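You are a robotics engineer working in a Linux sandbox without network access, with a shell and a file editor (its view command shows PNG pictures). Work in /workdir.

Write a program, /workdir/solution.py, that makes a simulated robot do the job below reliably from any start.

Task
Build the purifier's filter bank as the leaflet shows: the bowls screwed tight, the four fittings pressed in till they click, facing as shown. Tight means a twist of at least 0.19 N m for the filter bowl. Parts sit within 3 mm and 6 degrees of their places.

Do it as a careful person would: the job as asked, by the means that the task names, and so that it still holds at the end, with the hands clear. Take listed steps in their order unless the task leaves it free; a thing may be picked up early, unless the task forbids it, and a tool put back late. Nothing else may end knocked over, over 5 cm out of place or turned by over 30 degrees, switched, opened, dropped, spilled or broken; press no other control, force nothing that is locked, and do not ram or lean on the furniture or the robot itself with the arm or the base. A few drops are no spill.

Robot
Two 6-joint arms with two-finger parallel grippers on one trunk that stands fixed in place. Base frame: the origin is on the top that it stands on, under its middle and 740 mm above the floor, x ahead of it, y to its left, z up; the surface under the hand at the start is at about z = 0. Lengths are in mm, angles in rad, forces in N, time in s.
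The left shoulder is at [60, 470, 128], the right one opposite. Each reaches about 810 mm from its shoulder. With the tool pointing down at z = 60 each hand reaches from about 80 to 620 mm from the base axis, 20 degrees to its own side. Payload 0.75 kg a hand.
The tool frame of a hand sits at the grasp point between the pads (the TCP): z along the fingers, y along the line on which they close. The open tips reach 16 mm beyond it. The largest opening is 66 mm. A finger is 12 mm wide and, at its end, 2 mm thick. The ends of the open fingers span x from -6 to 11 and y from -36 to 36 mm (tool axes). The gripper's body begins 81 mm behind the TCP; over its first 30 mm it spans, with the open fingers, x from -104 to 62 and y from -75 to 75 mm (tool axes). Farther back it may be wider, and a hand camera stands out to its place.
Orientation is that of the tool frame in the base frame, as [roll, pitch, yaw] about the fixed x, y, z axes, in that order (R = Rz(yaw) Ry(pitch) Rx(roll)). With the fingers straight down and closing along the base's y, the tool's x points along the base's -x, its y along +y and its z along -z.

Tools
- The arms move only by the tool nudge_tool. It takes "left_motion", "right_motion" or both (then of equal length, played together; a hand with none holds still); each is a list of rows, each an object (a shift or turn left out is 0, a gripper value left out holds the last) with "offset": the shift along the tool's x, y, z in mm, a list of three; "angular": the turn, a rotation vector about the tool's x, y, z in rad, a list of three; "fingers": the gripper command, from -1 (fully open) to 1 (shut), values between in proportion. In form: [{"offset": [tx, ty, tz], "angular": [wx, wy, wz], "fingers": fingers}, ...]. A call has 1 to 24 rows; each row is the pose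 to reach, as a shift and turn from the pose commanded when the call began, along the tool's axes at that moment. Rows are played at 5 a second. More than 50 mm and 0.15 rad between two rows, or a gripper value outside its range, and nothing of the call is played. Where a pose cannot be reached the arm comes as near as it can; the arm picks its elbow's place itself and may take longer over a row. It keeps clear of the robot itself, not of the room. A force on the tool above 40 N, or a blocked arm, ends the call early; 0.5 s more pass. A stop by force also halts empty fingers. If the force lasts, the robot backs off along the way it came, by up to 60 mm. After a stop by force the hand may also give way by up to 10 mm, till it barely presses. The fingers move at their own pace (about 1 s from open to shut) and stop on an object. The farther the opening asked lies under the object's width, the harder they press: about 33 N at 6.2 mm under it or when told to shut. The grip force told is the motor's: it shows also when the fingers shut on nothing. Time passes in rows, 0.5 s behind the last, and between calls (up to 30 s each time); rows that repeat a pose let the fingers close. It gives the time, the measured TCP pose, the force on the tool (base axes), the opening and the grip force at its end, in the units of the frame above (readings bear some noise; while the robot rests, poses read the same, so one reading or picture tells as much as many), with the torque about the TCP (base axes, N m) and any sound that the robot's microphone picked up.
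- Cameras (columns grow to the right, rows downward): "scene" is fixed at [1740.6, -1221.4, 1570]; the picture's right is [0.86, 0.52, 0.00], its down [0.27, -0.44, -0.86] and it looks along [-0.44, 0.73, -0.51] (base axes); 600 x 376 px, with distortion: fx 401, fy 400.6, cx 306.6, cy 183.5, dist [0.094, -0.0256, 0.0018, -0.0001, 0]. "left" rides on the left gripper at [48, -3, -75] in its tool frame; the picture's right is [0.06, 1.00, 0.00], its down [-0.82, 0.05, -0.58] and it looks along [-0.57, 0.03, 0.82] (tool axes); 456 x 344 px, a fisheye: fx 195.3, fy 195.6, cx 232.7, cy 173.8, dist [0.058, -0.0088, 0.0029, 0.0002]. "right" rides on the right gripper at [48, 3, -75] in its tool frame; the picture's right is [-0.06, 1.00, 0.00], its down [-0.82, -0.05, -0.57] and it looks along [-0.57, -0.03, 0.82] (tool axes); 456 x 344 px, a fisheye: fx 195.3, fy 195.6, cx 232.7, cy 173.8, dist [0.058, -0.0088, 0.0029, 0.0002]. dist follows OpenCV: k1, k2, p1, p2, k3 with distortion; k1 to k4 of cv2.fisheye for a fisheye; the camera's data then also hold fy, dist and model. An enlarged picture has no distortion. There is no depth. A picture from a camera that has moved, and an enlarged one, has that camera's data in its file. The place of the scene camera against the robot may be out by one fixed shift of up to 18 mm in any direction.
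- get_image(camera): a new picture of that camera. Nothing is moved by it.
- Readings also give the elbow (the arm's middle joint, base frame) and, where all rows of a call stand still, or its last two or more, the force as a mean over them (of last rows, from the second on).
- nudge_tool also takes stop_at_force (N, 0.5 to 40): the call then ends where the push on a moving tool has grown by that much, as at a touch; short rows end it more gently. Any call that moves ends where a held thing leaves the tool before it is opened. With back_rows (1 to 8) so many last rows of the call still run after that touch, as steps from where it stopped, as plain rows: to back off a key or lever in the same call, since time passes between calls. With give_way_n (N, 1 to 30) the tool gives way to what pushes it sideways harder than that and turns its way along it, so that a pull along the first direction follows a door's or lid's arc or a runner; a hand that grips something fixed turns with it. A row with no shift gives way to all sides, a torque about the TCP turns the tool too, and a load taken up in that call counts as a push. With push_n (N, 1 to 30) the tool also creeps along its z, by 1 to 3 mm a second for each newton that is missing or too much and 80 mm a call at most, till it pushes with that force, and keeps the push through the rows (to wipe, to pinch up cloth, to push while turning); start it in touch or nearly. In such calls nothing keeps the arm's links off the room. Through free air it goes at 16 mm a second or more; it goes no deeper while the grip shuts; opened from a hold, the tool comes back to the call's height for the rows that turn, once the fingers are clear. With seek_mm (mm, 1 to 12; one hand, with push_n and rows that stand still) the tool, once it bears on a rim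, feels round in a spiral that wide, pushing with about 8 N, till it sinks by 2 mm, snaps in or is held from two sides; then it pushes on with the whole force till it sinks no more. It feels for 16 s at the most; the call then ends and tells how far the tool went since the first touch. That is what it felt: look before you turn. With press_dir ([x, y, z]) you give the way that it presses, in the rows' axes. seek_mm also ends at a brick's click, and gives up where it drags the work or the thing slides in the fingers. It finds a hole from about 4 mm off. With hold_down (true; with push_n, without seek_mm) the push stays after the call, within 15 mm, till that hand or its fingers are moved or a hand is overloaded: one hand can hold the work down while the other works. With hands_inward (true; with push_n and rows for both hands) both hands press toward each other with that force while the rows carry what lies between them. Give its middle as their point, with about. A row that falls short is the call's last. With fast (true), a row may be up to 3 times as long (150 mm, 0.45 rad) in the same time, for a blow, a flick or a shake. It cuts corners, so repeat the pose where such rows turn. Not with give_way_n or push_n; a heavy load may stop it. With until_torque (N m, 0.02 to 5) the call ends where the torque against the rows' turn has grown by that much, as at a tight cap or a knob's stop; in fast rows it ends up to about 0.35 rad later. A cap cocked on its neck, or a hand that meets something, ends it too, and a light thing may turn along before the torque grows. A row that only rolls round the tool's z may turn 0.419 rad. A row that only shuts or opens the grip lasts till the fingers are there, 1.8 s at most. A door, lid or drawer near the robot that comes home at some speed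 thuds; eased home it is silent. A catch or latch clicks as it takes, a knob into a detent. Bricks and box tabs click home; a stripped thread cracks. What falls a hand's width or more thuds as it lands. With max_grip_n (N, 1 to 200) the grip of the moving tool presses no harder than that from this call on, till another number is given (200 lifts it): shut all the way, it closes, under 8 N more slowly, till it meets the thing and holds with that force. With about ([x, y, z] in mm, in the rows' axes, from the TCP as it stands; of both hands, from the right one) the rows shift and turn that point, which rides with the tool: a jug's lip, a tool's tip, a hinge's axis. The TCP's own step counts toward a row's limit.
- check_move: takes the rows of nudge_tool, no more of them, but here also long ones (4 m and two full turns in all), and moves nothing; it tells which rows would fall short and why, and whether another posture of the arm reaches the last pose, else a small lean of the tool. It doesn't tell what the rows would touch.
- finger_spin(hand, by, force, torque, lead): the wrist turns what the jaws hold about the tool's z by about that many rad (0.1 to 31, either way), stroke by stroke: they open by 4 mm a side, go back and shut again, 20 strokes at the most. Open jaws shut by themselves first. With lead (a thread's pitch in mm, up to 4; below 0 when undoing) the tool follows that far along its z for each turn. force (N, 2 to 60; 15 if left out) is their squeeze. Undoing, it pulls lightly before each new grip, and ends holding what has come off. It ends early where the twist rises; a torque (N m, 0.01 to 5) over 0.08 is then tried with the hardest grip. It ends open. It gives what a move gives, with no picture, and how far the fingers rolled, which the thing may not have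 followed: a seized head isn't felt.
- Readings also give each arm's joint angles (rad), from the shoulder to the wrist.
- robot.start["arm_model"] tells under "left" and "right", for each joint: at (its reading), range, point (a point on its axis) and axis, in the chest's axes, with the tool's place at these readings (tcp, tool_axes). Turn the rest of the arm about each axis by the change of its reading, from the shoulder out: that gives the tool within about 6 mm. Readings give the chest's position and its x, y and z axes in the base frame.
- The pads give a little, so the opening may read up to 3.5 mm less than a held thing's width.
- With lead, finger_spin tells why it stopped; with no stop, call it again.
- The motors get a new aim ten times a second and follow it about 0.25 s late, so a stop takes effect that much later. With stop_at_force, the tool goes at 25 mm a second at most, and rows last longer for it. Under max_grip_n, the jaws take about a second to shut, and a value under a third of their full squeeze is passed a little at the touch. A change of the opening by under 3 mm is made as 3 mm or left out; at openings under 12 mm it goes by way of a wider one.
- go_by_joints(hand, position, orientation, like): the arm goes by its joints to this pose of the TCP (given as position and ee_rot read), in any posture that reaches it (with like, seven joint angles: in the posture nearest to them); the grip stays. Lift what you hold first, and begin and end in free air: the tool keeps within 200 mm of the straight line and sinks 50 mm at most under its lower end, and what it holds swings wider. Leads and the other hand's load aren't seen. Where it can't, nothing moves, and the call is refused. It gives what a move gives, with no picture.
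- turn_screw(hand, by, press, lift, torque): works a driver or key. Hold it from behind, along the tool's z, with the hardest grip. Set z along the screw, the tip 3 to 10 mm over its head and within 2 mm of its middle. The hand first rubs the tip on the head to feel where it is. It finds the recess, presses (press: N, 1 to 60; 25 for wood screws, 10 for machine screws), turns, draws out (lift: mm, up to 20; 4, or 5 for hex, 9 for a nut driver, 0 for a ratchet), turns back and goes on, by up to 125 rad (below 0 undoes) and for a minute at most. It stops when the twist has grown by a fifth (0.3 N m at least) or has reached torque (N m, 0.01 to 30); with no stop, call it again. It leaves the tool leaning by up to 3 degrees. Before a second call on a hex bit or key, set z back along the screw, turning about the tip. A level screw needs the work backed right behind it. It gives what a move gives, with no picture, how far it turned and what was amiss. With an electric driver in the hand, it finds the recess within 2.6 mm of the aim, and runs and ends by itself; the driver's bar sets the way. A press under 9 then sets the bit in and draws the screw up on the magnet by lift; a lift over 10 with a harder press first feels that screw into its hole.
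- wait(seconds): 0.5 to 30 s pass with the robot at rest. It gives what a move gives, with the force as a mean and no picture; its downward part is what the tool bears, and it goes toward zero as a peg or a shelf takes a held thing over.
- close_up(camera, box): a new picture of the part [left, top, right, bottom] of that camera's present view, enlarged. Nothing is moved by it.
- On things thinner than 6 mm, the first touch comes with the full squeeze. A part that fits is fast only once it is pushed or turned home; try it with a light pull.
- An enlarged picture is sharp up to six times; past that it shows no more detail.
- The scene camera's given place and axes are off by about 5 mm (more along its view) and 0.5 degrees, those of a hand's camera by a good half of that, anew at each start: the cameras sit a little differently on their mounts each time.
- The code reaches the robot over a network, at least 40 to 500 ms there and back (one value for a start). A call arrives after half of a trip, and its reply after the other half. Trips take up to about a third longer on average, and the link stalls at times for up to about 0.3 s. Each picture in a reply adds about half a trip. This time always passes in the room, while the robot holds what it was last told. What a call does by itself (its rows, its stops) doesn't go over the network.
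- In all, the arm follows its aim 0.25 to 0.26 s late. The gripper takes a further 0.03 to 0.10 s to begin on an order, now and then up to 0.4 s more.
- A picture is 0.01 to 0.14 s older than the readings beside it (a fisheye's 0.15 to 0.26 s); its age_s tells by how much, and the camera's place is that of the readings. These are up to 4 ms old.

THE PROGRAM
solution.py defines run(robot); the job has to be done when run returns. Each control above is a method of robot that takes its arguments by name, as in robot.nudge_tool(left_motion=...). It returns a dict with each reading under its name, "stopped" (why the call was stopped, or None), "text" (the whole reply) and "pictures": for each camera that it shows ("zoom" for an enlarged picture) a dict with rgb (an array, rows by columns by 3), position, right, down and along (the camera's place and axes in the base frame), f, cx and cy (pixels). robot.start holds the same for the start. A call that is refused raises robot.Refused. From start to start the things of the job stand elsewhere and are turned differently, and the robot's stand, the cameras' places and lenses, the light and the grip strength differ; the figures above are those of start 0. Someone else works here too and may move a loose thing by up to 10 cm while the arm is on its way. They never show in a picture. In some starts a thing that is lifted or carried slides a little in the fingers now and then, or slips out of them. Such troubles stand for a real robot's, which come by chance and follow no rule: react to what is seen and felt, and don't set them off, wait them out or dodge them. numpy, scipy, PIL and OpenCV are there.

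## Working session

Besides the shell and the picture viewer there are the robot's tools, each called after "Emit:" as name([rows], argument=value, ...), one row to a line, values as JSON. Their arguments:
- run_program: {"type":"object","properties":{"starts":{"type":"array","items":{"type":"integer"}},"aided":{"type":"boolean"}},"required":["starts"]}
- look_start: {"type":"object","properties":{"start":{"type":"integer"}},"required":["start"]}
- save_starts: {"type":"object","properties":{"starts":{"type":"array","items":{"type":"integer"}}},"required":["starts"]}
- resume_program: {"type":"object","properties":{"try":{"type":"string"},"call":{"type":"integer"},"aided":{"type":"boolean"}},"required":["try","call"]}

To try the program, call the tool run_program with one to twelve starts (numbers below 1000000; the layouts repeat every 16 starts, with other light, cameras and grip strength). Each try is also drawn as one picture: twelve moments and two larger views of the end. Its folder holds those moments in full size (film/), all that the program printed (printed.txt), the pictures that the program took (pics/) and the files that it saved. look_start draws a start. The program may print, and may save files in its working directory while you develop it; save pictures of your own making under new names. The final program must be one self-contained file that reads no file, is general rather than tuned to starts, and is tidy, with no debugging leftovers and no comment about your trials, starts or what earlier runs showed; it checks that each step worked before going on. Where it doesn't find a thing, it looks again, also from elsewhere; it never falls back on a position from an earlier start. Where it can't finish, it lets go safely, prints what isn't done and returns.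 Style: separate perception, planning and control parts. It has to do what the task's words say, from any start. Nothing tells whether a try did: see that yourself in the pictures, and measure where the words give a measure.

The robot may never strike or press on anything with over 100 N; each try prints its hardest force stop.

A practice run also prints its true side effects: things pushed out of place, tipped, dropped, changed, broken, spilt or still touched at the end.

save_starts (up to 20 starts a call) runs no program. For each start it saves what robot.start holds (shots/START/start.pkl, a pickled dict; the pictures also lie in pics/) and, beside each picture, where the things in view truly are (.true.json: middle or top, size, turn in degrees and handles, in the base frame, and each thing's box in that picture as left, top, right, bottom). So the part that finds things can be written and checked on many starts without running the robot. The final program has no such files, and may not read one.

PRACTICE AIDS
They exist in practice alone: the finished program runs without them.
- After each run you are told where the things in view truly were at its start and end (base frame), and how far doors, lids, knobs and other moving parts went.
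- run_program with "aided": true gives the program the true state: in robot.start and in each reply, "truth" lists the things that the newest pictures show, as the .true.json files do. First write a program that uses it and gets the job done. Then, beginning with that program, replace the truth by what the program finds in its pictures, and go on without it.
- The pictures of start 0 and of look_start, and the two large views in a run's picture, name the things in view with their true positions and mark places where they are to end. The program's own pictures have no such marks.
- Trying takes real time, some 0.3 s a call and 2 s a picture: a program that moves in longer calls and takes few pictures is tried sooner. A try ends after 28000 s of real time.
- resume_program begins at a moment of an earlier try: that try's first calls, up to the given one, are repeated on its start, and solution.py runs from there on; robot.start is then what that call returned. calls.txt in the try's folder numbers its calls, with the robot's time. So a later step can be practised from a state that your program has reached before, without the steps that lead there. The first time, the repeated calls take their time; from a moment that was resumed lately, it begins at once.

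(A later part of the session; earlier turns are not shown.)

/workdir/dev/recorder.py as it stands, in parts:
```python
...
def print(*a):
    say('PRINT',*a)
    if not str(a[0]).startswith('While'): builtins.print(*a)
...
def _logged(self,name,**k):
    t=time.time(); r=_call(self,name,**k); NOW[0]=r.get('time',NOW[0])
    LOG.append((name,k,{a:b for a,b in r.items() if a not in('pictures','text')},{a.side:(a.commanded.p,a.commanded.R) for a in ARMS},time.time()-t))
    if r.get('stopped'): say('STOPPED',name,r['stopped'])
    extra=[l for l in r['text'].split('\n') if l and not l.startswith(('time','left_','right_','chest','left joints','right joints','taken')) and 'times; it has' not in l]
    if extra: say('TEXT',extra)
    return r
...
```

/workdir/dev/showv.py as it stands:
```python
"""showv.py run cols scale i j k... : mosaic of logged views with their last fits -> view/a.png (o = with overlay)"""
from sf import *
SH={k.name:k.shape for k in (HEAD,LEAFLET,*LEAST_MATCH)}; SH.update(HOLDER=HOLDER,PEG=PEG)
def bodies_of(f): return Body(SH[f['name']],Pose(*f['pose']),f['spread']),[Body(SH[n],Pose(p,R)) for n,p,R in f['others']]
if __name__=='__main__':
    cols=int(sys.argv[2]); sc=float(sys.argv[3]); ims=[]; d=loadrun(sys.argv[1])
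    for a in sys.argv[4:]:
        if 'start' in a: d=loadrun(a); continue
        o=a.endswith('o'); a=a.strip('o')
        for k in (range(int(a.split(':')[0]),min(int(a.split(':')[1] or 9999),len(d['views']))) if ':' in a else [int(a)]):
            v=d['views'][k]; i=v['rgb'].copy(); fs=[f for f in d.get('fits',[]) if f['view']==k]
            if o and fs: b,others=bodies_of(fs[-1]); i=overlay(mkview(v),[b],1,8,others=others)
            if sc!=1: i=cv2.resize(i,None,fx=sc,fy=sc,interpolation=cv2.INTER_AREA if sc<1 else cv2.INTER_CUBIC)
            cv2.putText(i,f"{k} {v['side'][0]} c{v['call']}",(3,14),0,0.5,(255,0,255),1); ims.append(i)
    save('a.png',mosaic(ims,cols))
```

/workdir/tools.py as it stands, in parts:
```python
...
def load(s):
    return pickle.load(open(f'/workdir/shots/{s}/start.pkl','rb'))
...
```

```bash
cd /workdir && grep -v "hover\|calib\|found" runs/014_start5/out.txt | cut -c1-190 | sed -n 1,400p | awk 'NR>60' | grep -n "" | sed -n 60,260p
```

```text
60:[267 398s] seated rubber seal 91 123 0.12 [ 0.9  0.5 24.6] [0.1 0.3] yaw -70.0 match 0.0
61:[270 403s] head 92 183 0.67 [ 0.4 -0.2  0.2  0.   0.  -0.1]
62:[271 403s] seated rubber seal 93 70 0.2 [-0.3 -0.2 20.5] [-0. -0.] yaw -70.0 match 0.0
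63:[272 406s] TEXT ['the left forearm leant on something, up to 11 N']
64:[273 406s] head 94 181 0.66 [ 0.1  0.4  0.2 -0.   0.   0. ]
65:[274 406s] seated rubber seal 95 67 0.27 [-0.4 -0.8 18.1] [-0.2 -0.1] yaw -70.0 match 0.0
66:[274 406s] === STEP rubber seal 0.0 True
67:[274 406s] MOVE 1.9 left [524. 292.   4.] -> (-17.0, 0.0) hd/lean [0, 25]
68:[275 413s] TEXT ['the left forearm leant on something, up to 11 N']
69:[276 413s] loose rubber seal 96 188 0.97 [-0.2  1.6 -0.2  0.  -0.2  0. ] match 0.7
70:[278 415s] loose rubber seal 97 223 0.97 [ 0.1 -0.   0.2 -0.  -0.2 -0. ] match 0.7
71:[280 418s]   at grasp [-0.4 -0.4 -0.1]
72:[281 420s]   gripped 31.0 0.1 [ 0.9 -0.1  0.2]
73:[283 422s] load rubber seal 98 186 0.09 [-1.6  0.3 -0.5 -0.2 -4.2  0.1] match 0.0
74:[283 422s] load rubber seal 98 140 0.99 [12.9 -0.3 27.2  0.4  0.  -0.2] match 0.62
75:[285 426s] load rubber seal 99 225 0.31 [ 0.4 -0.5 -2.8  0.5  1.9 -0.3] match 0.0
76:[286 426s] head 100 182 0.79 [-0.5  0.1 -0.   0.   0.   0.1]
77:[288 429s] load rubber seal 101 224 0.29 [ 1.2  1.2  0.3 -0.9  0.2  0.5] match 0.0
78:[288 429s] load rubber seal 101 220 0.27 [-0.5 -0.4  3.5  0.5 -2.5 -0.2] match 0.0
79:[288 429s] PRINT While fitting the rubber seal: the rubber seal has slipped out.
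80:[320 493s] MOVE 2.0 left [524. 294.   4.] -> (-17.0, 0.0) hd/lean [0, 25]
81:[322 497s] loose rubber seal 116 183 0.97 [-0.1  0.4 -0.2  0.  -0.1  0. ] match 0.69
82:[324 499s] loose rubber seal 117 223 0.96 [-0.  -0.   0.2  0.  -0.2  0. ] match 0.69
83:[327 503s]   at grasp [ 0.8 -0.2 -0.3]
84:[328 505s]   gripped 30.8 1.3 [ 1.4  3.3 -0.2]
85:[330 506s] load rubber seal 118 197 0.1 [-0.1 -1.  -0.8  0.6 -4.2 -0.3] match 0.0
86:[330 506s] load rubber seal 118 153 0.99 [11.1  0.1 28.3  0.1 -0.1 -0.1] match 0.63
87:[332 511s] load rubber seal 119 224 0.21 [-2.8 -0.4 -2.2  0.3 -2.1 -0.1] match 0.0
88:[332 511s] load rubber seal 119 203 0.32 [ 8.  -0.6 13.8  0.3 15.6  0.2] match 0.0
89:[333 511s] head 120 185 0.77 [-0.2 -0.   0.1  0.1 -0.  -0. ]
90:[335 514s] load rubber seal 121 195 0.24 [ 0.   0.3 -1.9 -0.2  0.8  0.1] match 0.0
91:[335 514s] load rubber seal 121 201 0.23 [ 0.9  0.9 -5.9 -0.6  1.8  0.3] match 0.0
92:[335 514s] PRINT While fitting the rubber seal: the rubber seal has slipped out.
93:[371 585s] MOVE 2.0 left [525. 299.   4.] -> (-17.0, 0.0) hd/lean [0, 25]
94:[373 590s] loose rubber seal 138 186 0.97 [-0.   0.5 -0.1  0.1 -0.1  0. ] match 0.7
95:[375 592s] loose rubber seal 139 222 0.96 [-0.  -0.1 -0.   0.  -0.2  0. ] match 0.69
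96:[377 595s]   at grasp [ 0.7 -0.4  0.1]
97:[378 596s]   gripped 31.0 1.5 [ 2.2 -1.1  0.6]
98:[380 598s] load rubber seal 140 191 0.9 [-1.1  0.5  0.3  0.1 -0.8 -0. ] match 0.6
99:[382 602s] load rubber seal 141 193 0.96 [-0.   0.   0.  -0.1 -0.2  0. ] match 0.6
100:[383 602s] head 142 155 0.79 [ 0.4 -0.4 -0.1 -0.  -0.  -0. ]
101:[385 604s] load rubber seal 143 193 0.93 [ 0.  0. -0.  0.  0. -0.] match 0.59
102:[386 604s] head 144 155 0.77 [-0.3  0.2 -0.1  0.  -0.  -0. ]
103:[392 611s] load rubber seal 145 179 0.66 [-5.3 -0.1  2.9 -0.2 -3.4  0.1] match 0.52
104:[392 611s]   TRY rubber seal 0 [ 7.3 -0.1 -5.8] aim [0. 0. 0.] F [-0.1, 0.2, 5.1]
105:[393 613s]   low 55.0 [-0.   0.2 53.1] F [-0.4, -0.8, 2.8]
106:[397 618s] head 146 179 0.74 [-0.2  0.3  0.2 -0.   0.  -0. ]
107:[398 618s] seated rubber seal 147 111 0.2 [-1.1 -0.2 24.3] [-0.4 -0. ] yaw -70.0 match 0.0
108:[400 621s] head 148 227 0.77 [-0.1 -0.3  0.1 -0.   0.   0. ]
109:[401 621s] seated rubber seal 149 77 0.27 [ 0.1  0.1 -1.2] [-0.   0.1] yaw -70.0 match 0.0
110:[401 621s] === STEP rubber seal 82.0 True
111:[401 621s] MOVE 1.6 left [531. 372.   4.] -> (-17.0, 82.0) hd/lean [-10, 15]
112:[403 627s] loose rubber seal 150 188 0.98 [ 0.7 -3.3 -0.2 -0.1 -0.2  0. ] match 0.7
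113:[405 629s] loose rubber seal 151 216 0.99 [-0.2 -0.2  0.1 -0.1 -0.2  0. ] match 0.69
114:[407 632s]   at grasp [-0.4  0.3 -0.4]
115:[408 633s]   gripped 31.0 0.3 [ 1.  -1.1 -0.2]
116:[410 635s] load rubber seal 152 184 0.9 [-1.5  0.5  1.6 -0.3 -1.4  0.1] match 0.58
117:[412 640s] load rubber seal 153 188 0.95 [-0.1 -0.   0.2  0.1 -0.  -0. ] match 0.61
118:[413 640s] head 154 132 0.79 [ 0.4 -0.2  0.  -0.   0.   0.2]
119:[415 642s] load rubber seal 155 188 0.96 [-0. -0.  0.  0. -0. -0.] match 0.61
120:[416 642s] head 156 132 0.8 [-0.1  0.3 -0.  -0.   0.  -0. ]
121:[420 647s] load rubber seal 157 192 0.79 [ 0.1 -0.1 -1.8  1.3 -8.6 -0.1] match 0.58
122:[420 647s]   TRY rubber seal 0 [ 0.3 -0.4 -2.4] aim [0. 0. 0.] F [-0.7, 0.3, 4.8]
123:[421 649s] STOPPED nudge_tool stopped in row 6 (left hand): the held thing left the tool; the commanded pose is now the measured one
124:[421 649s] TEXT ['stopped in row 6 (left hand): the held thing left the tool; the commanded pose is now the measured one']
125:[421 649s] PRINT While fitting the rubber seal: stopped in row 6 (left hand): the held thing left the tool; the commanded pose is now the measured one.
126:[425 653s] load rubber seal 158 211 0.43 [ 2.3 -0.3 10.1 -0.1 -6.8 -0.1] match 0.54
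127:[426 653s] head 159 123 0.85 [-0.2 -0.1  0.1 -0.  -0.  -0.1]
128:[428 656s] load rubber seal 160 222 0.5 [ 1.6 -0.5  6.5  0.3  4.2 -0.1] match 0.46
129:[429 656s] head 161 135 0.91 [-0.   0.1  0.2 -0.1 -0.  -0.1]
130:[435 663s] load rubber seal 162 228 0.8 [-0.8 -0.2 -4.4 -0.2 -3.2 -0.1] match 0.65
131:[435 663s]   TRY rubber seal 0 [ 0.3 -0.  -3.3] aim [0. 0. 0.] F [7.4, -7.8, 1.9]
132:[436 666s] STOPPED nudge_tool stopped in row 9 (left hand): the force on the tool passed its limit at 48 N (the readings are from after the stop); the commanded pose is now the measured one
133:[436 666s] TEXT ['stops so far: 1, the hardest at 48 N', 'stopped in row 9 (left hand): the force on the tool passed its limit at 48 N (the readings are from after the stop); the commanded p
134:[437 667s] TEXT ['stops so far: 1, the hardest at 48 N']
135:[438 668s] TEXT ['stops so far: 1, the hardest at 48 N']
136:[439 670s] TEXT ['stops so far: 1, the hardest at 48 N']
137:[440 670s] head 163 189 0.81 [-0.3 -0.2  0.  -0.   0.   0. ]
138:[441 670s] seated rubber seal 164 74 0.26 [ 0.4  0.3 25.2] [0.2 0.1] yaw -60.0 match 0.01
139:[441 670s] === STEP mineral cartridge 82.0 True
140:[441 670s] MOVE 1.4 right [ 525. -335.    4.] -> (-17.0, 82.0) hd/lean [120, 35]
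141:[442 675s] TEXT ['stops so far: 1, the hardest at 48 N']
142:[443 676s] TEXT ['stops so far: 1, the hardest at 48 N']
143:[444 681s] TEXT ['stops so far: 1, the hardest at 48 N']
144:[445 681s] loose mineral cartridge 165 143 0.73 [ 0.1 -0.7  1.2  0.2  0.2  0. ] match 0.64
145:[446 683s] TEXT ['stops so far: 1, the hardest at 48 N']
146:[447 683s] loose mineral cartridge 166 144 0.67 [ 0.4  1.3 -0.5 -0.2 -0.4 -0. ] match 0.6
147:[448 685s] TEXT ['stops so far: 1, the hardest at 48 N']
148:[449 686s] TEXT ['stops so far: 1, the hardest at 48 N']
149:[449 686s]   at grasp [-0.3  0.8  0. ]
150:[450 687s] TEXT ['stops so far: 1, the hardest at 48 N']
151:[450 687s]   gripped 37.4 32.5 [-0.6  0.9  0.1]
152:[451 689s] TEXT ['stops so far: 1, the hardest at 48 N']
153:[452 689s] load mineral cartridge 167 121 0.6 [ 0.9  0.8 -1.2 -0.1  0.5  0.2] match 0.57
154:[453 694s] TEXT ['stops so far: 1, the hardest at 48 N']
155:[454 694s] load mineral cartridge 168 120 0.62 [ 0.   0.1 -0.1 -0.  -0.   0. ] match 0.59
156:[455 694s] head 169 123 0.87 [-0.7  0.  -0.1 -0.  -0.  -0. ]
157:[456 697s] TEXT ['stops so far: 1, the hardest at 48 N']
158:[457 697s] load mineral cartridge 170 119 0.66 [-1.4 -0.9  1.5  0.5 -1.3 -0.4] match 0.47
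159:[458 697s] head 171 117 0.85 [ 0.2  0.1  0.  -0.  -0.   0. ]
160:[459 698s] TEXT ['stops so far: 1, the hardest at 48 N']
161:[460 700s] TEXT ['stops so far: 1, the hardest at 48 N']
162:[461 701s] TEXT ['stops so far: 1, the hardest at 48 N']
163:[462 702s] TEXT ['stops so far: 1, the hardest at 48 N']
164:[463 703s] TEXT ['stops so far: 1, the hardest at 48 N']
165:[463 703s]   TRY mineral cartridge 0 [ 0.5 -0.2  1.2] aim [0. 0. 0.] F [3.5, 6.1, 5.7]
166:[464 704s] TEXT ['stops so far: 1, the hardest at 48 N']
167:[465 706s] TEXT ['stops so far: 1, the hardest at 48 N']
168:[466 707s] TEXT ['stops so far: 1, the hardest at 48 N']
169:[467 708s] TEXT ['stops so far: 1, the hardest at 48 N']
170:[468 709s] TEXT ['stops so far: 1, the hardest at 48 N']
171:[469 710s] TEXT ['stops so far: 1, the hardest at 48 N']
172:[469 710s]   TRY mineral cartridge 1 [2.7 0.5 0.8] aim [-0.3  0.1  0. ] F [3.7, 5.7, 9.1]
173:[470 711s] TEXT ['stops so far: 1, the hardest at 48 N']
174:[471 712s] TEXT ['stops so far: 1, the hardest at 48 N']
175:[472 712s] load mineral cartridge 172 122 0.65 [ 1.2  0.3 -1.1 -0.1  0.7  0.1] match 0.52
176:[473 712s] head 173 123 0.88 [-0. -0.  0. -0.  0.  0.]
177:[474 714s] TEXT ['stops so far: 1, the hardest at 48 N']
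178:[475 716s] TEXT ['stops so far: 1, the hardest at 48 N']
179:[476 717s] TEXT ['stops so far: 1, the hardest at 48 N']
180:[477 718s] TEXT ['stops so far: 1, the hardest at 48 N']
181:[478 719s] TEXT ['stops so far: 1, the hardest at 48 N']
182:[478 719s]   TRY mineral cartridge 2 [ 0.4 -1.1  0.8] aim [-2.  -0.2  0. ] F [1.1, 1.0, 7.8]
183:[479 720s] TEXT ['stops so far: 1, the hardest at 48 N']
184:[480 721s] TEXT ['stops so far: 1, the hardest at 48 N']
185:[481 722s] TEXT ['stops so far: 1, the hardest at 48 N']
186:[482 723s] TEXT ['stops so far: 1, the hardest at 48 N']
187:[483 724s] TEXT ['stops so far: 1, the hardest at 48 N']
188:[484 726s] TEXT ['stops so far: 1, the hardest at 48 N']
189:[484 726s]   TRY mineral cartridge 3 [-0.2  0.5  1.1] aim [-2.2  0.5  0. ] F [4.3, 6.3, 4.0]
190:[485 727s] TEXT ['stops so far: 1, the hardest at 48 N']
191:[486 728s] TEXT ['stops so far: 1, the hardest at 48 N']
192:[487 728s] load mineral cartridge 174 120 0.7 [ 0.5  0.6 -0.6 -0.4  0.2  0.3] match 0.57
193:[488 728s] head 175 122 0.88 [ 0.3  0.1 -0.  -0.  -0.   0. ]
194:[489 730s] TEXT ['stops so far: 1, the hardest at 48 N']
195:[490 731s] TEXT ['stops so far: 1, the hardest at 48 N']
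196:[491 733s] TEXT ['stops so far: 1, the hardest at 48 N']
197:[491 733s]   TRY mineral cartridge 4 [1.5 1.  1. ] aim [-0.6  0.2  0. ] F [4.0, 6.0, 5.8]
198:[492 734s] TEXT ['stops so far: 1, the hardest at 48 N']
199:[493 735s] TEXT ['stops so far: 1, the hardest at 48 N']
200:[494 736s] TEXT ['stops so far: 1, the hardest at 48 N']
201:[495 737s] TEXT ['stops so far: 1, the hardest at 48 N']
202:[495 737s]   TRY mineral cartridge 5 [-2.3  1.2  0.9] aim [-3.2  0.4  0. ] F [5.2, 6.7, 4.0]
203:[496 738s] TEXT ['stops so far: 1, the hardest at 48 N']
204:[497 740s] TEXT ['stops so far: 1, the hardest at 48 N']
205:[498 740s] load mineral cartridge 176 121 0.71 [ 0.4 -0.  -0.2  0.   0.4 -0. ] match 0.57
206:[499 740s] head 177 120 0.89 [-0.3 -0.1  0.1 -0.  -0.  -0. ]
207:[500 742s] TEXT ['stops so far: 1, the hardest at 48 N']
208:[501 742s] TEXT ['stops so far: 1, the hardest at 48 N']
209:[502 744s] TEXT ['stops so far: 1, the hardest at 48 N']
210:[502 744s]   TRY mineral cartridge 6 [ 0.1 -1.9  0.7] aim [-1.  -1.9  0. ] F [4.6, 5.6, 4.9]
211:[503 745s] TEXT ['stops so far: 1, the hardest at 48 N']
212:[504 746s] TEXT ['stops so far: 1, the hardest at 48 N']
213:[505 747s] TEXT ['stops so far: 1, the hardest at 48 N']
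214:[506 748s] TEXT ['stops so far: 1, the hardest at 48 N']
215:[506 748s]   TRY mineral cartridge 7 [1.6 1.  0.6] aim [-0.7  1.   0. ] F [4.3, 4.8, 8.7]
216:[507 750s] TEXT ['stops so far: 1, the hardest at 48 N']
217:[508 751s] TEXT ['stops so far: 1, the hardest at 48 N']
218:[509 751s] load mineral cartridge 178 121 0.68 [ 0.8 -0.  -0.6  0.   0.9 -0. ] match 0.56
219:[510 751s] head 179 120 0.87 [ 0.3  0.1  0.1 -0.  -0.  -0. ]
220:[511 753s] TEXT ['stops so far: 1, the hardest at 48 N']
221:[512 754s] TEXT ['stops so far: 1, the hardest at 48 N']
222:[513 755s] TEXT ['stops so far: 1, the hardest at 48 N']
223:[514 756s] TEXT ['stops so far: 1, the hardest at 48 N']
224:[515 757s] TEXT ['stops so far: 1, the hardest at 48 N']
225:[515 757s]   TRY mineral cartridge 8 [-0.4  0.3  0.5] aim [-3.  -0.8  0. ] F [2.8, 5.0, 7.2]
226:[516 758s] TEXT ['stops so far: 1, the hardest at 48 N']
227:[517 760s] TEXT ['stops so far: 1, the hardest at 48 N']
228:[518 761s] TEXT ['stops so far: 1, the hardest at 48 N']
229:[519 762s] TEXT ['stops so far: 1, the hardest at 48 N']
230:[519 762s]   TRY mineral cartridge 9 [ 4.2 -0.3 -0.1] aim [ 0.3 -0.9  0. ] F [2.7, 3.8, 11.9]
231:[520 763s] TEXT ['stops so far: 1, the hardest at 48 N']
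232:[521 765s] TEXT ['stops so far: 1, the hardest at 48 N']
233:[522 765s] load mineral cartridge 180 121 0.68 [ 1.8 -0.  -1.4 -0.   2.2 -0. ] match 0.55
234:[523 765s] head 181 115 0.9 [-0.1  0.1  0.1 -0.  -0.   0. ]
235:[524 767s] TEXT ['stops so far: 1, the hardest at 48 N']
236:[525 768s] TEXT ['stops so far: 1, the hardest at 48 N']
237:[526 769s] TEXT ['stops so far: 1, the hardest at 48 N']
238:[526 769s]   TRY mineral cartridge 10 [-1.3  0.6  0.7] aim [-4.5  1.1  0. ] F [1.8, 3.8, 9.7]
239:[527 770s] TEXT ['stops so far: 1, the hardest at 48 N']
240:[528 771s] TEXT ['stops so far: 1, the hardest at 48 N']
241:[529 772s] TEXT ['stops so far: 1, the hardest at 48 N']
242:[530 774s] TEXT ['stops so far: 1, the hardest at 48 N']
243:[530 774s]   TRY mineral cartridge 11 [-0.8 -2.6  1. ] aim [-1.9 -2.5  0. ] F [0.7, 0.9, 4.4]
244:[531 775s] TEXT ['stops so far: 1, the hardest at 48 N']
245:[532 776s] TEXT ['stops so far: 1, the hardest at 48 N']
246:[533 776s] load mineral cartridge 182 120 0.63 [-0.   0.   0.  -0.  -0.1  0. ] match 0.54
247:[534 776s] head 183 115 0.9 [ 0.1 -0.1  0.  -0.  -0.  -0. ]
248:[535 778s] TEXT ['stops so far: 1, the hardest at 48 N']
249:[536 779s] TEXT ['stops so far: 1, the hardest at 48 N']
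250:[537 780s] TEXT ['stops so far: 1, the hardest at 48 N']
251:[538 782s] TEXT ['stops so far: 1, the hardest at 48 N']
252:[538 782s]   TRY mineral cartridge 12 [ 2.4  2.3 -0.1] aim [-0.6  2.4  0. ] F [3.2, 4.1, 8.0]
253:[539 783s] TEXT ['stops so far: 1, the hardest at 48 N']
254:[540 784s] TEXT ['stops so far: 1, the hardest at 48 N']
255:[541 785s] TEXT ['stops so far: 1, the hardest at 48 N']
256:[542 786s] TEXT ['stops so far: 1, the hardest at 48 N']
257:[543 787s] TEXT ['stops so far: 1, the hardest at 48 N']
258:[543 787s]   TRY mineral cartridge 13 [-2.  -0.9  1.1] aim [-4.7 -1.2  0. ] F [4.1, 5.6, 7.3]
259:[544 788s] TEXT ['stops so far: 1, the hardest at 48 N']
260:[544 788s] PRINT While fitting the mineral cartridge: the mineral cartridge does not go onto its seat.
```

```bash
cd /workdir && sed -i "s/'right joints','taken'))/'right joints','taken','stops so far'))/" dev/recorder.py && cat > dev/lg.sh <<'E'
#!/bin/bash
# lg.sh run first last [exclude-regex] : compact log between call numbers
awk -v a=$2 -v b=$3 '{n=substr($1,2)+0; if($1!~/^\[/ || (n>=a&&n<=b))print}' /workdir/runs/$1/out.txt | grep -v "TEXT \['stop\|${4:-hover\|calib\|\] head }" | sed 's/  */ /g; s/\[ /[/g; s/ \]/]/g' | cut -c1-170
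E
chmod +x dev/lg.sh; cd dev; export OMP_NUM_THREADS=1 OPENBLAS_NUM_THREADS=1; python3 showv.py 014_start5 4 0.7 141o 143o 145o 147 149 155o 157o 158o 160o 162o 163 164; cd ..; dev/lg.sh 014_start5 225 275
```

```text
[225 345s] TRY core tube 0 [0.5 -0.9 -4.8] aim [0. 0. 0.] F [0.3, -0.4, 1.9]
[226 346s] low 24.0 [0.4 -0.7 26.9] F [-0.7, 0.6, 7.9]
[227 348s] press 7 [-0.4 -0.8 26.7] F [3.1, -2.9, 15.2] 
[232 352s] seated core tube 80 135 0.84 [-0.5 -0.2 25.6] [-0. 0.2] yaw -50.0 match 0.67
[232 352s] === STEP rubber seal -82.0 True
[232 352s] MOVE 3.6 left [517. 212. 4.] -> (-17.0, -82.0) hd/lean [10, 40]
[234 358s] loose rubber seal 81 182 0.86 [0.1 1.6 0.2 0.1 -0.4 0.] match 0.69
[236 360s] loose rubber seal 82 224 0.83 [-0.3 -0.2 0.1 0.1 -0.5 -0.] match 0.68
[239 365s] at grasp [0.9 0.3 0.7]
[240 366s] gripped 31.0 0.6 [0.3 0.5 0.1]
[242 368s] load rubber seal 83 189 0.87 [-0.3 0.5 0. 0.1 -1. -0.2] match 0.61
[244 373s] load rubber seal 84 207 0.82 [2.6 0. 2.4 -0. 2.7 0.] match 0.53
[247 375s] load rubber seal 86 207 0.91 [-0.8 0.3 0.5 -2.1 -8.2 1.5] match 0.53
[254 382s] load rubber seal 88 192 0.96 [-2.4 -0.2 -2.3 0.9 -7. -0.4] match 0.55
[254 382s] TRY rubber seal 0 [1.9 0.3 -1.4] aim [0. 0. 0.] F [5.6, -8.0, 3.7]
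[261 392s] load rubber seal 89 190 0.25 [0. 0.1 1.8 -0.1 -0. 0.] match 0.0
[261 392s] load rubber seal 89 163 0.36 [-13. 0.5 -0.7 -0.8 -6.1 0.3] match 0.0
[261 392s] TRY rubber seal 1 [1. -1.4 -10.4] aim [-1.2 -0.2 0.] F [0.4, -1.8, 2.5]
[262 394s] low 65.0 [-9.5 -2.4 54.4] F [2.3, -1.6, 1.6]
[267 398s] seated rubber seal 91 123 0.12 [0.9 0.5 24.6] [0.1 0.3] yaw -70.0 match 0.0
[271 403s] seated rubber seal 93 70 0.2 [-0.3 -0.2 20.5] [-0. -0.] yaw -70.0 match 0.0
[272 406s] TEXT ['the left forearm leant on something, up to 11 N']
[274 406s] seated rubber seal 95 67 0.27 [-0.4 -0.8 18.1] [-0.2 -0.1] yaw -70.0 match 0.0
[274 406s] === STEP rubber seal 0.0 True
[274 406s] MOVE 1.9 left [524. 292. 4.] -> (-17.0, 0.0) hd/lean [0, 25]
[275 413s] TEXT ['the left forearm leant on something, up to 11 N']
```

View /workdir/view/a.png

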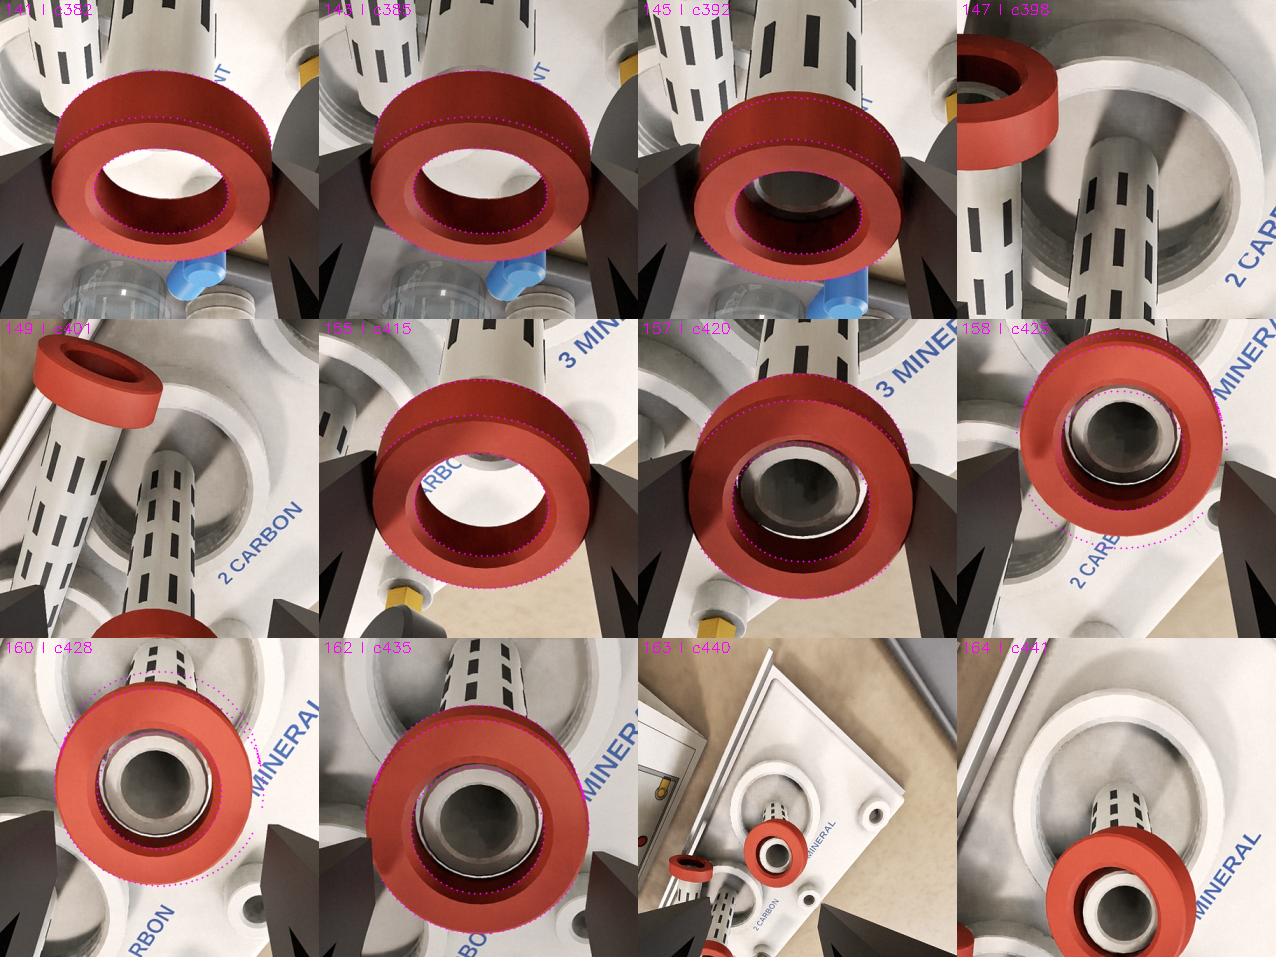

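```bash
cd /workdir && cat > dev/truth.py <<'E'
"""truth.py run name [first last]: changes of a thing's true place through a run"""
from sf import *
d=pickle.load(open(f'/workdir/runs/{sys.argv[1]}/log.pkl','rb')); a,b=(int(sys.argv[3]),int(sys.argv[4])) if len(sys.argv)>3 else (0,99999)
seen=[]
for i,l in enumerate(d['log']):
    for t in l[2].get('truth') or []:
        if sys.argv[2] in t['name'] and a<=i+1<=b:
            p=np.array(t.get('middle',t.get('top')),float)
            if not any(np.linalg.norm(p-q)<0.8 for q in seen[-12:]):
                seen.append(p); print(i+1,t['name'],p.round(1),{k:v for k,v in t.items() if k not in('name','middle','top','box','size')})
E
cd dev; python3 truth.py 014_start5 seal 240 2000 | awk '{print}' | cut -c1-150 | head -60; cd ..; dev/lg.sh 014_start5 545 700 'hover\|calib\|\] head \|load ' | head -60
```

```text
240 rubber seal nan {'centre': [513.0, 214.0, 9.0], 'yaw': 85.0, 'tilt': 0, 'foot_top_z': [4.0, 13.0]}
240 rubber seal nan {'centre': [520.0, 293.0, 9.0], 'yaw': 85.0, 'tilt': 0, 'foot_top_z': [4.0, 13.0]}
240 rubber seal nan {'centre': [527.0, 373.0, 9.0], 'yaw': 85.0, 'tilt': 0, 'foot_top_z': [4.0, 13.0]}
241 rubber seal nan {'centre': [512.0, 214.0, 39.0], 'yaw': 85.0, 'tilt': 0, 'foot_top_z': [34.0, 43.0]}
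241 rubber seal nan {'centre': [520.0, 293.0, 9.0], 'yaw': 85.0, 'tilt': 0, 'foot_top_z': [4.0, 13.0]}
241 rubber seal nan {'centre': [527.0, 373.0, 9.0], 'yaw': 85.0, 'tilt': 0, 'foot_top_z': [4.0, 13.0]}
242 rubber seal nan {'centre': [513.0, 214.0, 39.0], 'yaw': 85.0, 'tilt': 0, 'foot_top_z': [34.0, 43.0]}
242 rubber seal nan {'centre': [520.0, 293.0, 9.0], 'yaw': 85.0, 'tilt': 0, 'foot_top_z': [4.0, 13.0]}
242 rubber seal nan {'centre': [527.0, 373.0, 9.0], 'yaw': 85.0, 'tilt': 0, 'foot_top_z': [4.0, 13.0]}
243 rubber seal nan {'centre': [404.0, -109.0, 139.0], 'yaw': 5.0, 'tilt': 3, 'foot_top_z': [134.0, 145.0]}
243 rubber seal nan {'centre': [520.0, 293.0, 9.0], 'yaw': 85.0, 'tilt': 0, 'foot_top_z': [4.0, 13.0]}
243 rubber seal nan {'centre': [527.0, 373.0, 9.0], 'yaw': 85.0, 'tilt': 0, 'foot_top_z': [4.0, 13.0]}
244 rubber seal nan {'centre': [403.0, -109.0, 139.0], 'yaw': 5.0, 'tilt': 3, 'foot_top_z': [133.0, 144.0]}
244 rubber seal nan {'centre': [520.0, 293.0, 9.0], 'yaw': 85.0, 'tilt': 0, 'foot_top_z': [4.0, 13.0]}
244 rubber seal nan {'centre': [527.0, 373.0, 9.0], 'yaw': 85.0, 'tilt': 0, 'foot_top_z': [4.0, 13.0]}
245 rubber seal nan {'centre': [403.0, -109.0, 139.0], 'yaw': 5.0, 'tilt': 3, 'foot_top_z': [133.0, 144.0]}
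245 rubber seal nan {'centre': [520.0, 293.0, 9.0], 'yaw': 85.0, 'tilt': 0, 'foot_top_z': [4.0, 13.0]}
245 rubber seal nan {'centre': [527.0, 373.0, 9.0], 'yaw': 85.0, 'tilt': 0, 'foot_top_z': [4.0, 13.0]}
246 rubber seal nan {'centre': [403.0, -111.0, 123.0], 'yaw': 7.0, 'tilt': 7, 'foot_top_z': [116.0, 131.0]}
246 rubber seal nan {'centre': [520.0, 293.0, 9.0], 'yaw': 85.0, 'tilt': 0, 'foot_top_z': [4.0, 13.0]}
246 rubber seal nan {'centre': [527.0, 373.0, 9.0], 'yaw': 85.0, 'tilt': 0, 'foot_top_z': [4.0, 13.0]}
247 rubber seal nan {'centre': [403.0, -111.0, 123.0], 'yaw': 7.0, 'tilt': 7, 'foot_top_z': [116.0, 131.0]}
247 rubber seal nan {'centre': [520.0, 293.0, 9.0], 'yaw': 85.0, 'tilt': 0, 'foot_top_z': [4.0, 13.0]}
247 rubber seal nan {'centre': [527.0, 373.0, 9.0], 'yaw': 85.0, 'tilt': 0, 'foot_top_z': [4.0, 13.0]}
248 rubber seal nan {'centre': [403.0, -111.0, 124.0], 'yaw': 7.0, 'tilt': 7, 'foot_top_z': [116.0, 131.0]}
248 rubber seal nan {'centre': [520.0, 293.0, 9.0], 'yaw': 85.0, 'tilt': 0, 'foot_top_z': [4.0, 13.0]}
248 rubber seal nan {'centre': [527.0, 373.0, 9.0], 'yaw': 85.0, 'tilt': 0, 'foot_top_z': [4.0, 13.0]}
249 rubber seal nan {'centre': [404.0, -110.0, 132.0], 'yaw': 7.0, 'tilt': 6, 'foot_top_z': [126.0, 139.0]}
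249 rubber seal nan {'centre': [520.0, 293.0, 9.0], 'yaw': 85.0, 'tilt': 0, 'foot_top_z': [4.0, 13.0]}
249 rubber seal nan {'centre': [527.0, 373.0, 9.0], 'yaw': 85.0, 'tilt': 0, 'foot_top_z': [4.0, 13.0]}
250 rubber seal nan {'centre': [404.0, -111.0, 132.0], 'yaw': 7.0, 'tilt': 6, 'foot_top_z': [126.0, 139.0]}
250 rubber seal nan {'centre': [520.0, 293.0, 9.0], 'yaw': 85.0, 'tilt': 0, 'foot_top_z': [4.0, 13.0]}
250 rubber seal nan {'centre': [527.0, 373.0, 9.0], 'yaw': 85.0, 'tilt': 0, 'foot_top_z': [4.0, 13.0]}
251 rubber seal nan {'centre': [403.0, -111.0, 126.0], 'yaw': 7.0, 'tilt': 6, 'foot_top_z': [119.0, 132.0]}
251 rubber seal nan {'centre': [520.0, 293.0, 9.0], 'yaw': 85.0, 'tilt': 0, 'foot_top_z': [4.0, 13.0]}
251 rubber seal nan {'centre': [527.0, 373.0, 9.0], 'yaw': 85.0, 'tilt': 0, 'foot_top_z': [4.0, 13.0]}
252 rubber seal nan {'centre': [403.0, -110.0, 128.0], 'yaw': 7.0, 'tilt': 6, 'foot_top_z': [121.0, 134.0]}
252 rubber seal nan {'centre': [520.0, 293.0, 9.0], 'yaw': 85.0, 'tilt': 0, 'foot_top_z': [4.0, 13.0]}
252 rubber seal nan {'centre': [527.0, 373.0, 9.0], 'yaw': 85.0, 'tilt': 0, 'foot_top_z': [4.0, 13.0]}
253 rubber seal nan {'centre': [404.0, -111.0, 123.0], 'yaw': 6.0, 'tilt': 7, 'foot_top_z': [117.0, 130.0]}
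253 rubber seal nan {'centre': [520.0, 293.0, 9.0], 'yaw': 85.0, 'tilt': 0, 'foot_top_z': [4.0, 13.0]}
253 rubber seal nan {'centre': [527.0, 373.0, 9.0], 'yaw': 85.0, 'tilt': 0, 'foot_top_z': [4.0, 13.0]}
254 rubber seal nan {'centre': [404.0, -111.0, 123.0], 'yaw': 6.0, 'tilt': 7, 'foot_top_z': [117.0, 130.0]}
254 rubber seal nan {'centre': [520.0, 293.0, 9.0], 'yaw': 85.0, 'tilt': 0, 'foot_top_z': [4.0, 13.0]}
254 rubber seal nan {'centre': [527.0, 373.0, 9.0], 'yaw': 85.0, 'tilt': 0, 'foot_top_z': [4.0, 13.0]}
255 rubber seal nan {'centre': [398.0, -97.0, 144.0], 'yaw': 6.0, 'tilt': 12, 'foot_top_z': [136.0, 152.0]}
255 rubber seal nan {'centre': [520.0, 293.0, 9.0], 'yaw': 85.0, 'tilt': 0, 'foot_top_z': [4.0, 13.0]}
255 rubber seal nan {'centre': [527.0, 373.0, 9.0], 'yaw': 85.0, 'tilt': 0, 'foot_top_z': [4.0, 13.0]}
256 rubber seal nan {'centre': [397.0, -95.0, 144.0], 'yaw': 6.0, 'tilt': 13, 'foot_top_z': [135.0, 152.0]}
256 rubber seal nan {'centre': [520.0, 293.0, 9.0], 'yaw': 85.0, 'tilt': 0, 'foot_top_z': [4.0, 13.0]}
256 rubber seal nan {'centre': [527.0, 373.0, 9.0], 'yaw': 85.0, 'tilt': 0, 'foot_top_z': [4.0, 13.0]}
257 rubber seal nan {'centre': [367.0, -11.0, 54.0], 'yaw': 23.0, 'tilt': 93, 'foot_top_z': [32.0, 75.0]}
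257 rubber seal nan {'centre': [520.0, 293.0, 9.0], 'yaw': 85.0, 'tilt': 0, 'foot_top_z': [4.0, 13.0]}
257 rubber seal nan {'centre': [527.0, 373.0, 9.0], 'yaw': 85.0, 'tilt': 0, 'foot_top_z': [4.0, 13.0]}
258 rubber seal nan {'centre': [367.0, -11.0, 54.0], 'yaw': 23.0, 'tilt': 93, 'foot_top_z': [32.0, 75.0]}
258 rubber seal nan {'centre': [520.0, 293.0, 9.0], 'yaw': 85.0, 'tilt': 0, 'foot_top_z': [4.0, 13.0]}
258 rubber seal nan {'centre': [527.0, 373.0, 9.0], 'yaw': 85.0, 'tilt': 0, 'foot_top_z': [4.0, 13.0]}
259 rubber seal nan {'centre': [367.0, -11.0, 54.0], 'yaw': 23.0, 'tilt': 93, 'foot_top_z': [32.0, 75.0]}
259 rubber seal nan {'centre': [520.0, 293.0, 9.0], 'yaw': 85.0, 'tilt': 0, 'foot_top_z': [4.0, 13.0]}
259 rubber seal nan {'centre': [527.0, 373.0, 9.0], 'yaw': 85.0, 'tilt': 0, 'foot_top_z': [4.0, 13.0]}
[554 797s] TRY mineral cartridge 0 [2.1 -0.3 0.2] aim [0. 0. 0.] F [3.5, 4.7, 6.1]
[559 803s] TRY mineral cartridge 1 [1. 1.3 -0.2] aim [-1.2 0.2 0.] F [1.3, 2.5, 6.8]
[568 812s] TRY mineral cartridge 2 [0.1 -0.4 -0.4] aim [-1.9 -0.6 0.] F [0.5, 2.0, 4.4]
[572 816s] TRY mineral cartridge 3 [0.4 -1. -0.5] aim [-1.9 -0.4 0.] F [3.1, 5.6, 6.3]
[580 824s] TRY mineral cartridge 4 [0.7 -0.9 -0.8] aim [-0.8 0.2 0.] F [1.4, 1.2, 6.0]
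[584 829s] TRY mineral cartridge 5 [-0.5 1.2 -1.1] aim [-2.9 1.6 0.] F [2.3, 2.2, 6.3]
[591 835s] TRY mineral cartridge 6 [0.4 -0.8 -0.9] aim [-1.7 -0.8 0.] F [1.4, 2.7, 6.0]
[595 840s] TRY mineral cartridge 7 [1.6 1.2 -1.1] aim [-1.6 1.6 0.] F [2.7, 2.9, 9.0]
[602 847s] TRY mineral cartridge 8 [-1.9 -0.2 -1.] aim [-3.7 -0.5 0.] F [2.1, 3.4, 4.5]
[606 852s] TRY mineral cartridge 9 [2.4 -0.8 -1.4] aim [0.5 -0.2 0.] F [1.3, 1.3, 7.0]
[614 860s] TRY mineral cartridge 10 [0.1 1.4 0.6] aim [-3.9 2.1 0.] F [3.3, 2.7, 9.5]
[618 864s] TRY mineral cartridge 11 [1.5 -1.9 -2.2] aim [-1.9 -2. 0.] F [1.8, 3.8, 8.0]
[627 874s] TRY mineral cartridge 12 [-0.1 2.3 -2.] aim [-1.4 2.5 0.] F [0.6, 0.8, 2.4]
[632 879s] TRY mineral cartridge 13 [-1.4 -0.1 0.7] aim [-4.1 -1.1 0.] F [3.5, 5.5, 7.3]
[633 880s] PRINT While fitting the mineral cartridge: the mineral cartridge does not go onto its seat.
[645 893s] TRY mineral cartridge 0 [3.2 0.3 -0.2] aim [0. 0. 0.] F [1.4, 2.7, 8.3]
[649 897s] TRY mineral cartridge 1 [-0. -0.1 1.3] aim [-1.9 -0.2 0.] F [3.0, 6.5, 4.1]
[657 906s] TRY mineral cartridge 2 [-0.1 0.7 -2.3] aim [-1.9 -0.1 0.] F [0.7, 1.2, 7.3]
[663 913s] TRY mineral cartridge 3 [0.8 0.1 -2.6] aim [-1.8 -0.5 0.] F [-1.3, -1.6, 8.0]
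[664 916s] low 33.0 [6.4 1.6 56.5] F [-0.6, -1.9, 13.4]
[665 917s] press 7 [0.3 0.2 49.9] F [-2.2, -3.0, 9.3] 
[670 922s] seated mineral cartridge 207 109 0.49 [-0. 0. 37.9] [-0.3 -0.5] yaw 30.0 match 0.25
[670 922s] MOVE 0.0 left [403. 59. 38.] -> (-17.0, 82.0) hd/lean [-49, 15]
[674 931s] seated mineral cartridge 209 146 0.51 [-0.8 -0.7 40.2] [0.3 1.8] yaw -50.0 match 0.43
[677 934s] seated mineral cartridge 211 164 0.77 [-0.9 -0.3 49.8] [1.1 0.9] yaw -50.0 match 0.67
[679 937s] at grasp [0.5 0.6 -0.3]
[680 939s] gripped 36.9 33.1 [0.5 0.6 -0.3]
[683 941s] low 33.0 [3.3 -0.9 41.8] F [-0.5, 0.3, 11.0]
[684 942s] press 7 [-1.6 -0.3 36.5] F [-2.3, 2.1, 9.1] 
[689 947s] seated mineral cartridge 215 152 0.74 [-0.1 0. 38.2] [-1.1 1.1] yaw -49.9 match 0.59
[689 947s] MOVE 0.0 left [404. 59. 38.] -> (-17.0, 82.0) hd/lean [-50, 17]
[692 949s] seated mineral cartridge 217 147 0.71 [-0.3 0.2 38.2] [-1.1 1.2] yaw -50.0 match 0.59
[695 952s] seated mineral cartridge 219 147 0.72 [-0.1 0.1 37.9] [-1.3 1.3] yaw -50.0 match 0.55
[697 955s] at grasp [0.6 0.1 0.4]
[698 957s] gripped 36.5 33.2 [0.6 0.2 0.1]Traceback (most recent call last):
  File "/workdir/dev/truth.py", line 10, in <module>
    seen.append(p); print(i+1,t['name'],p.round(1),{k:v for k,v in t.items() if k not in('name','middle','top','box','size')})
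                    ~~~~~^^^^^^^^^^^^^^^^^^^^^^^^^^^^^^^^^^^^^^^^^^^^^^^^^^^^^^^^^^^^^^^^^^^^^^^^^^^^^^^^^^^^^^^^^^^^^^^^^^^^^
BrokenPipeError: [Errno 32] Broken pipe
```

```bash
cd /workdir && cat > dev/truth.py <<'E'
"""truth.py run name first last [xmin xmax ymin ymax]: changes of a thing's true place through a run"""
from sf import *
d=pickle.load(open(f'/workdir/runs/{sys.argv[1]}/log.pkl','rb')); a,b=(int(sys.argv[3]),int(sys.argv[4])) if len(sys.argv)>3 else (0,99999)
box=[float(x) for x in sys.argv[5:9]] or [-1e4,1e4,-1e4,1e4]
last=[]; out=[]
for i,l in enumerate(d['log']):
    now=[t for t in l[2].get('truth') or [] if sys.argv[2] in t['name'] and box[0]<t['centre'][0]<box[1] and box[2]<t['centre'][1]<box[3]]
    if a<=i+1<=b:
        for t in now:
            if not any(np.linalg.norm(np.subtract(t['centre'],q))<1.5 for q in last): out.append(f"{i+1}:{','.join(str(int(c)) for c in t['centre'])} t{t['tilt']}")
        if now: last=[t['centre'] if not any(np.linalg.norm(np.subtract(t['centre'],q))<1.5 for q in last) else min(last,key=lambda q:np.linalg.norm(np.subtract(t['centre'],q))) for t in now]
print(' | '.join(out[:120]))
E
cd dev; python3 truth.py 014_start5 seal 410 760 380 430 30 90; echo;  python3 truth.py 014_start5 mineral 455 760 380 430 30 90; echo; python3 truth.py 014_start5 seal 380 2000 380 430 -50 10; ls ../runs; ls . 
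```

```text
411:399,58,138 t1 | 417:400,59,134 t1 | 418:400,59,132 t1 | 419:400,59,122 t12 | 436:401,62,119 t21 | 437:398,56,119 t24 | 438:400,58,119 t22 | 461:401,57,118 t10 | 462:399,56,118 t4 | 464:400,57,117 t1 | 469:402,60,117 t0 | 470:400,58,117 t1 | 477:400,56,117 t2 | 478:401,60,117 t0 | 479:400,58,116 t1 | 484:401,60,117 t0 | 485:400,58,116 t1 | 506:401,60,116 t1 | 507:401,58,116 t0 | 515:401,60,116 t0 | 516:400,58,116 t1 | 519:401,60,116 t1 | 520:400,58,116 t1 | 526:402,61,116 t2 | 527:401,59,116 t0 | 539:400,58,115 t0 | 543:401,60,116 t2 | 544:400,58,115 t1 | 572:402,60,115 t0 | 573:400,58,115 t1 | 580:402,60,115 t0 | 581:400,58,115 t1 | 595:402,61,114 t0 | 596:400,58,114 t2 | 606:402,60,114 t0 | 607:400,58,114 t2 | 614:402,61,114 t1 | 615:400,58,114 t2 | 618:403,60,114 t1 | 619:400,58,113 t2 | 632:401,61,113 t1 | 633:400,58,113 t2 | 657:402,59,113 t0 | 664:401,60,51 t4 | 665:400,58,44 t4 | 683:402,58,36 t1 | 684:401,59,31 t0

455:402,60,168 t0 | 459:399,58,169 t1 | 460:401,60,167 t1 | 461:401,59,165 t1 | 462:400,58,163 t1 | 463:401,58,161 t0 | 464:400,57,165 t1 | 466:400,57,161 t1 | 467:400,57,163 t1 | 468:400,59,163 t1 | 469:401,60,161 t0 | 470:401,60,168 t1 | 471:400,59,165 t2 | 475:399,58,162 t1 | 477:400,56,161 t1 | 478:402,58,161 t0 | 479:401,58,170 t1 | 480:402,57,166 t1 | 481:399,58,162 t1 | 482:400,57,161 t1 | 485:400,58,169 t0 | 486:401,59,171 t0 | 489:402,59,169 t0 | 490:401,60,165 t0 | 491:402,60,160 t0 | 492:402,60,166 t1 | 493:400,57,163 t1 | 495:399,57,160 t0 | 496:399,56,170 t1 | 497:401,59,171 t1 | 500:403,58,163 t1 | 502:403,58,160 t1 | 503:403,57,169 t0 | 504:402,59,169 t0 | 505:401,59,160 t0 | 506:401,61,160 t1 | 507:401,60,170 t1 | 511:401,56,166 t1 | 512:401,57,163 t1 | 513:401,56,161 t1 | 515:401,58,160 t0 | 516:402,58,171 t1 | 518:403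,59,167 t1 | 519:404,62,160 t1 | 520:403,61,166 t3 | 521:402,59,165 t3 | 524:399,56,165 t1 | 525:399,56,161 t1 | 526:400,58,160 t1 | 527:399,58,173 t0 | 528:402,57,171 t0 | 529:403,56,167 t0 | 530:403,57,161 t0 | 531:403,57,167 t1 | 532:402,59,171 t1 | 536:400,60,162 t1 | 538:400,62,160 t1 | 539:400,62,167 t2 | 540:398,56,162 t2 | 541:399,55,163 t2 | 542:401,55,162 t2 | 544:401,57,171 t1 | 545:401,56,175 t2 | 546:402,58,177 t1 | 549:403,59,167 t1 | 552:402,60,166 t1 | 553:402,60,162 t1 | 554:402,60,159 t1 | 555:402,59,172 t2 | 556:401,59,168 t2 | 557:401,58,163 t2 | 559:401,60,159 t1 | 560:400,61,170 t2 | 563:401,60,169 t2 | 564:401,58,167 t1 | 565:401,58,165 t0 | 566:400,57,160 t1 | 567:401,58,162 t1 | 568:402,59,159 t0 | 569:402,59,171 t1 | 571:401,58,163 t1 | 572:402,59,159 t0 | 573:403,57,170 t1 | 577:402,59,167 t1 | 578:402,59,164 t1 | 579:401,58,161 t1 | 580:402,59,159 t0 | 581:401,58,170 t1 | 582:398,58,168 t1 | 583:398,58,163 t1 | 584:400,59,159 t1 | 585:399,58,171 t1 | 586:402,60,175 t0 | 589:401,57,164 t1 | 590:401,58,162 t1 | 591:402,59,159 t0 | 592:402,58,171 t1 | 593:401,58,168 t1 | 594:400,59,165 t1 | 595:401,61,158 t0 | 596:400,60,170 t1 | 597:401,59,171 t1 | 600:400,57,166 t0 | 602:401,58,159 t0 | 603:401,57,170 t1 | 604:402,60,169 t1 | 605:403,60,163 t1 | 606:403,61,158 t0 | 607:402,61,169 t1 | 608:403,59,168 t1 | 611:398,57,167 t0 | 613:398,57,163 t0 | 614:400,60,160 t1 | 615:400,60,168 t1 | 616:401,58,166 t1 | 617:402,57,162 t1 | 618:403,59,158 t1 | 619:404,58,170 t1 | 620:401,59,173 t1 | 623:400,59,168 t1

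381:401,-21,136 t0 | 384:402,-23,135 t0 | 387:400,-22,135 t1 | 388:401,-24,134 t0 | 389:401,-24,130 t0 | 390:400,-22,128 t1 | 391:401,-24,124 t0 | 725:402,-22,123 t1 | 726:403,-21,122 t2 | 727:400,-24,122 t4 | 730:402,-23,121 t1 | 731:400,-25,120 t1 | 732:401,-24,119 t2 | 741:401,-22,119 t2 | 743:400,-24,119 t0 | 745:401,-23,118 t1 | 752:399,-22,118 t2 | 753:402,-26,118 t2 | 755:401,-24,118 t2 | 765:401,-22,118 t1 | 768:400,-24,118 t1 | 769:401,-23,117 t1 | 799:401,-21,116 t1 | 800:401,-23,116 t2 | 891:402,-22,115 t1 | 964:401,-23,114 t1 | 982:402,-20,114 t1 | 983:401,-23,114 t1 | 1005:403,-22,114 t1 | 1006:401,-23,114 t2 | 1065:401,-21,114 t1 | 1066:401,-23,114 t1 | 1069:401,-21,114 t1 | 1070:401,-23,114 t1 | 1097:402,-22,113 t1 | 1194:401,-23,112 t2 | 1226:402,-22,46 t2 | 1227:400,-24,41 t3 | 1336:399,-18,54 t90
002_start1
003_start0
004_start0
005_start0
006_start0
006_start2
007_start0
008_start0
009_start0
009_start7
010_start0
011_start0
011_start14
011_start4
012_start0
012_start1
012_start11
012_start13
012_start14
012_start15
012_start2
012_start3
012_start5
012_start6
012_start7
012_start9
013_start5
013_start9
014_start0
014_start5
014_start9
__pycache__
ba.py
base.py
c1.py
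c2.py
dry.py
e1.py
e2.py
e3.py
e4.py
e5.py
e6.py
e7.py
e8.py
ed.py
fake.py
lg.sh
lib.py
o1.txt
o2.txt
recorder.py
sf.py
showv.py
t1.py
t10.py
t11.py
t12.py
t13.py
t14.py
t15.py
t16.py
t17.py
t18.py
t19.py
t2.py
t20.py
t21.py
t22.py
t23.py
t24.py
t25.py
t26.py
t27.py
t28.py
t29.py
t3.py
t30.py
t31.py
t32.py
t33.py
t34.py
t4.py
t5.py
t6.py
t7.py
t8.py
t9.py
truth.py
vis0.py
why.py
world0.pkl
world1.pkl
world11.pkl
world13.pkl
world14.pkl
world15.pkl
world2.pkl
world3.pkl
world5.pkl
world6.pkl
world7.pkl
world9.pkl
```

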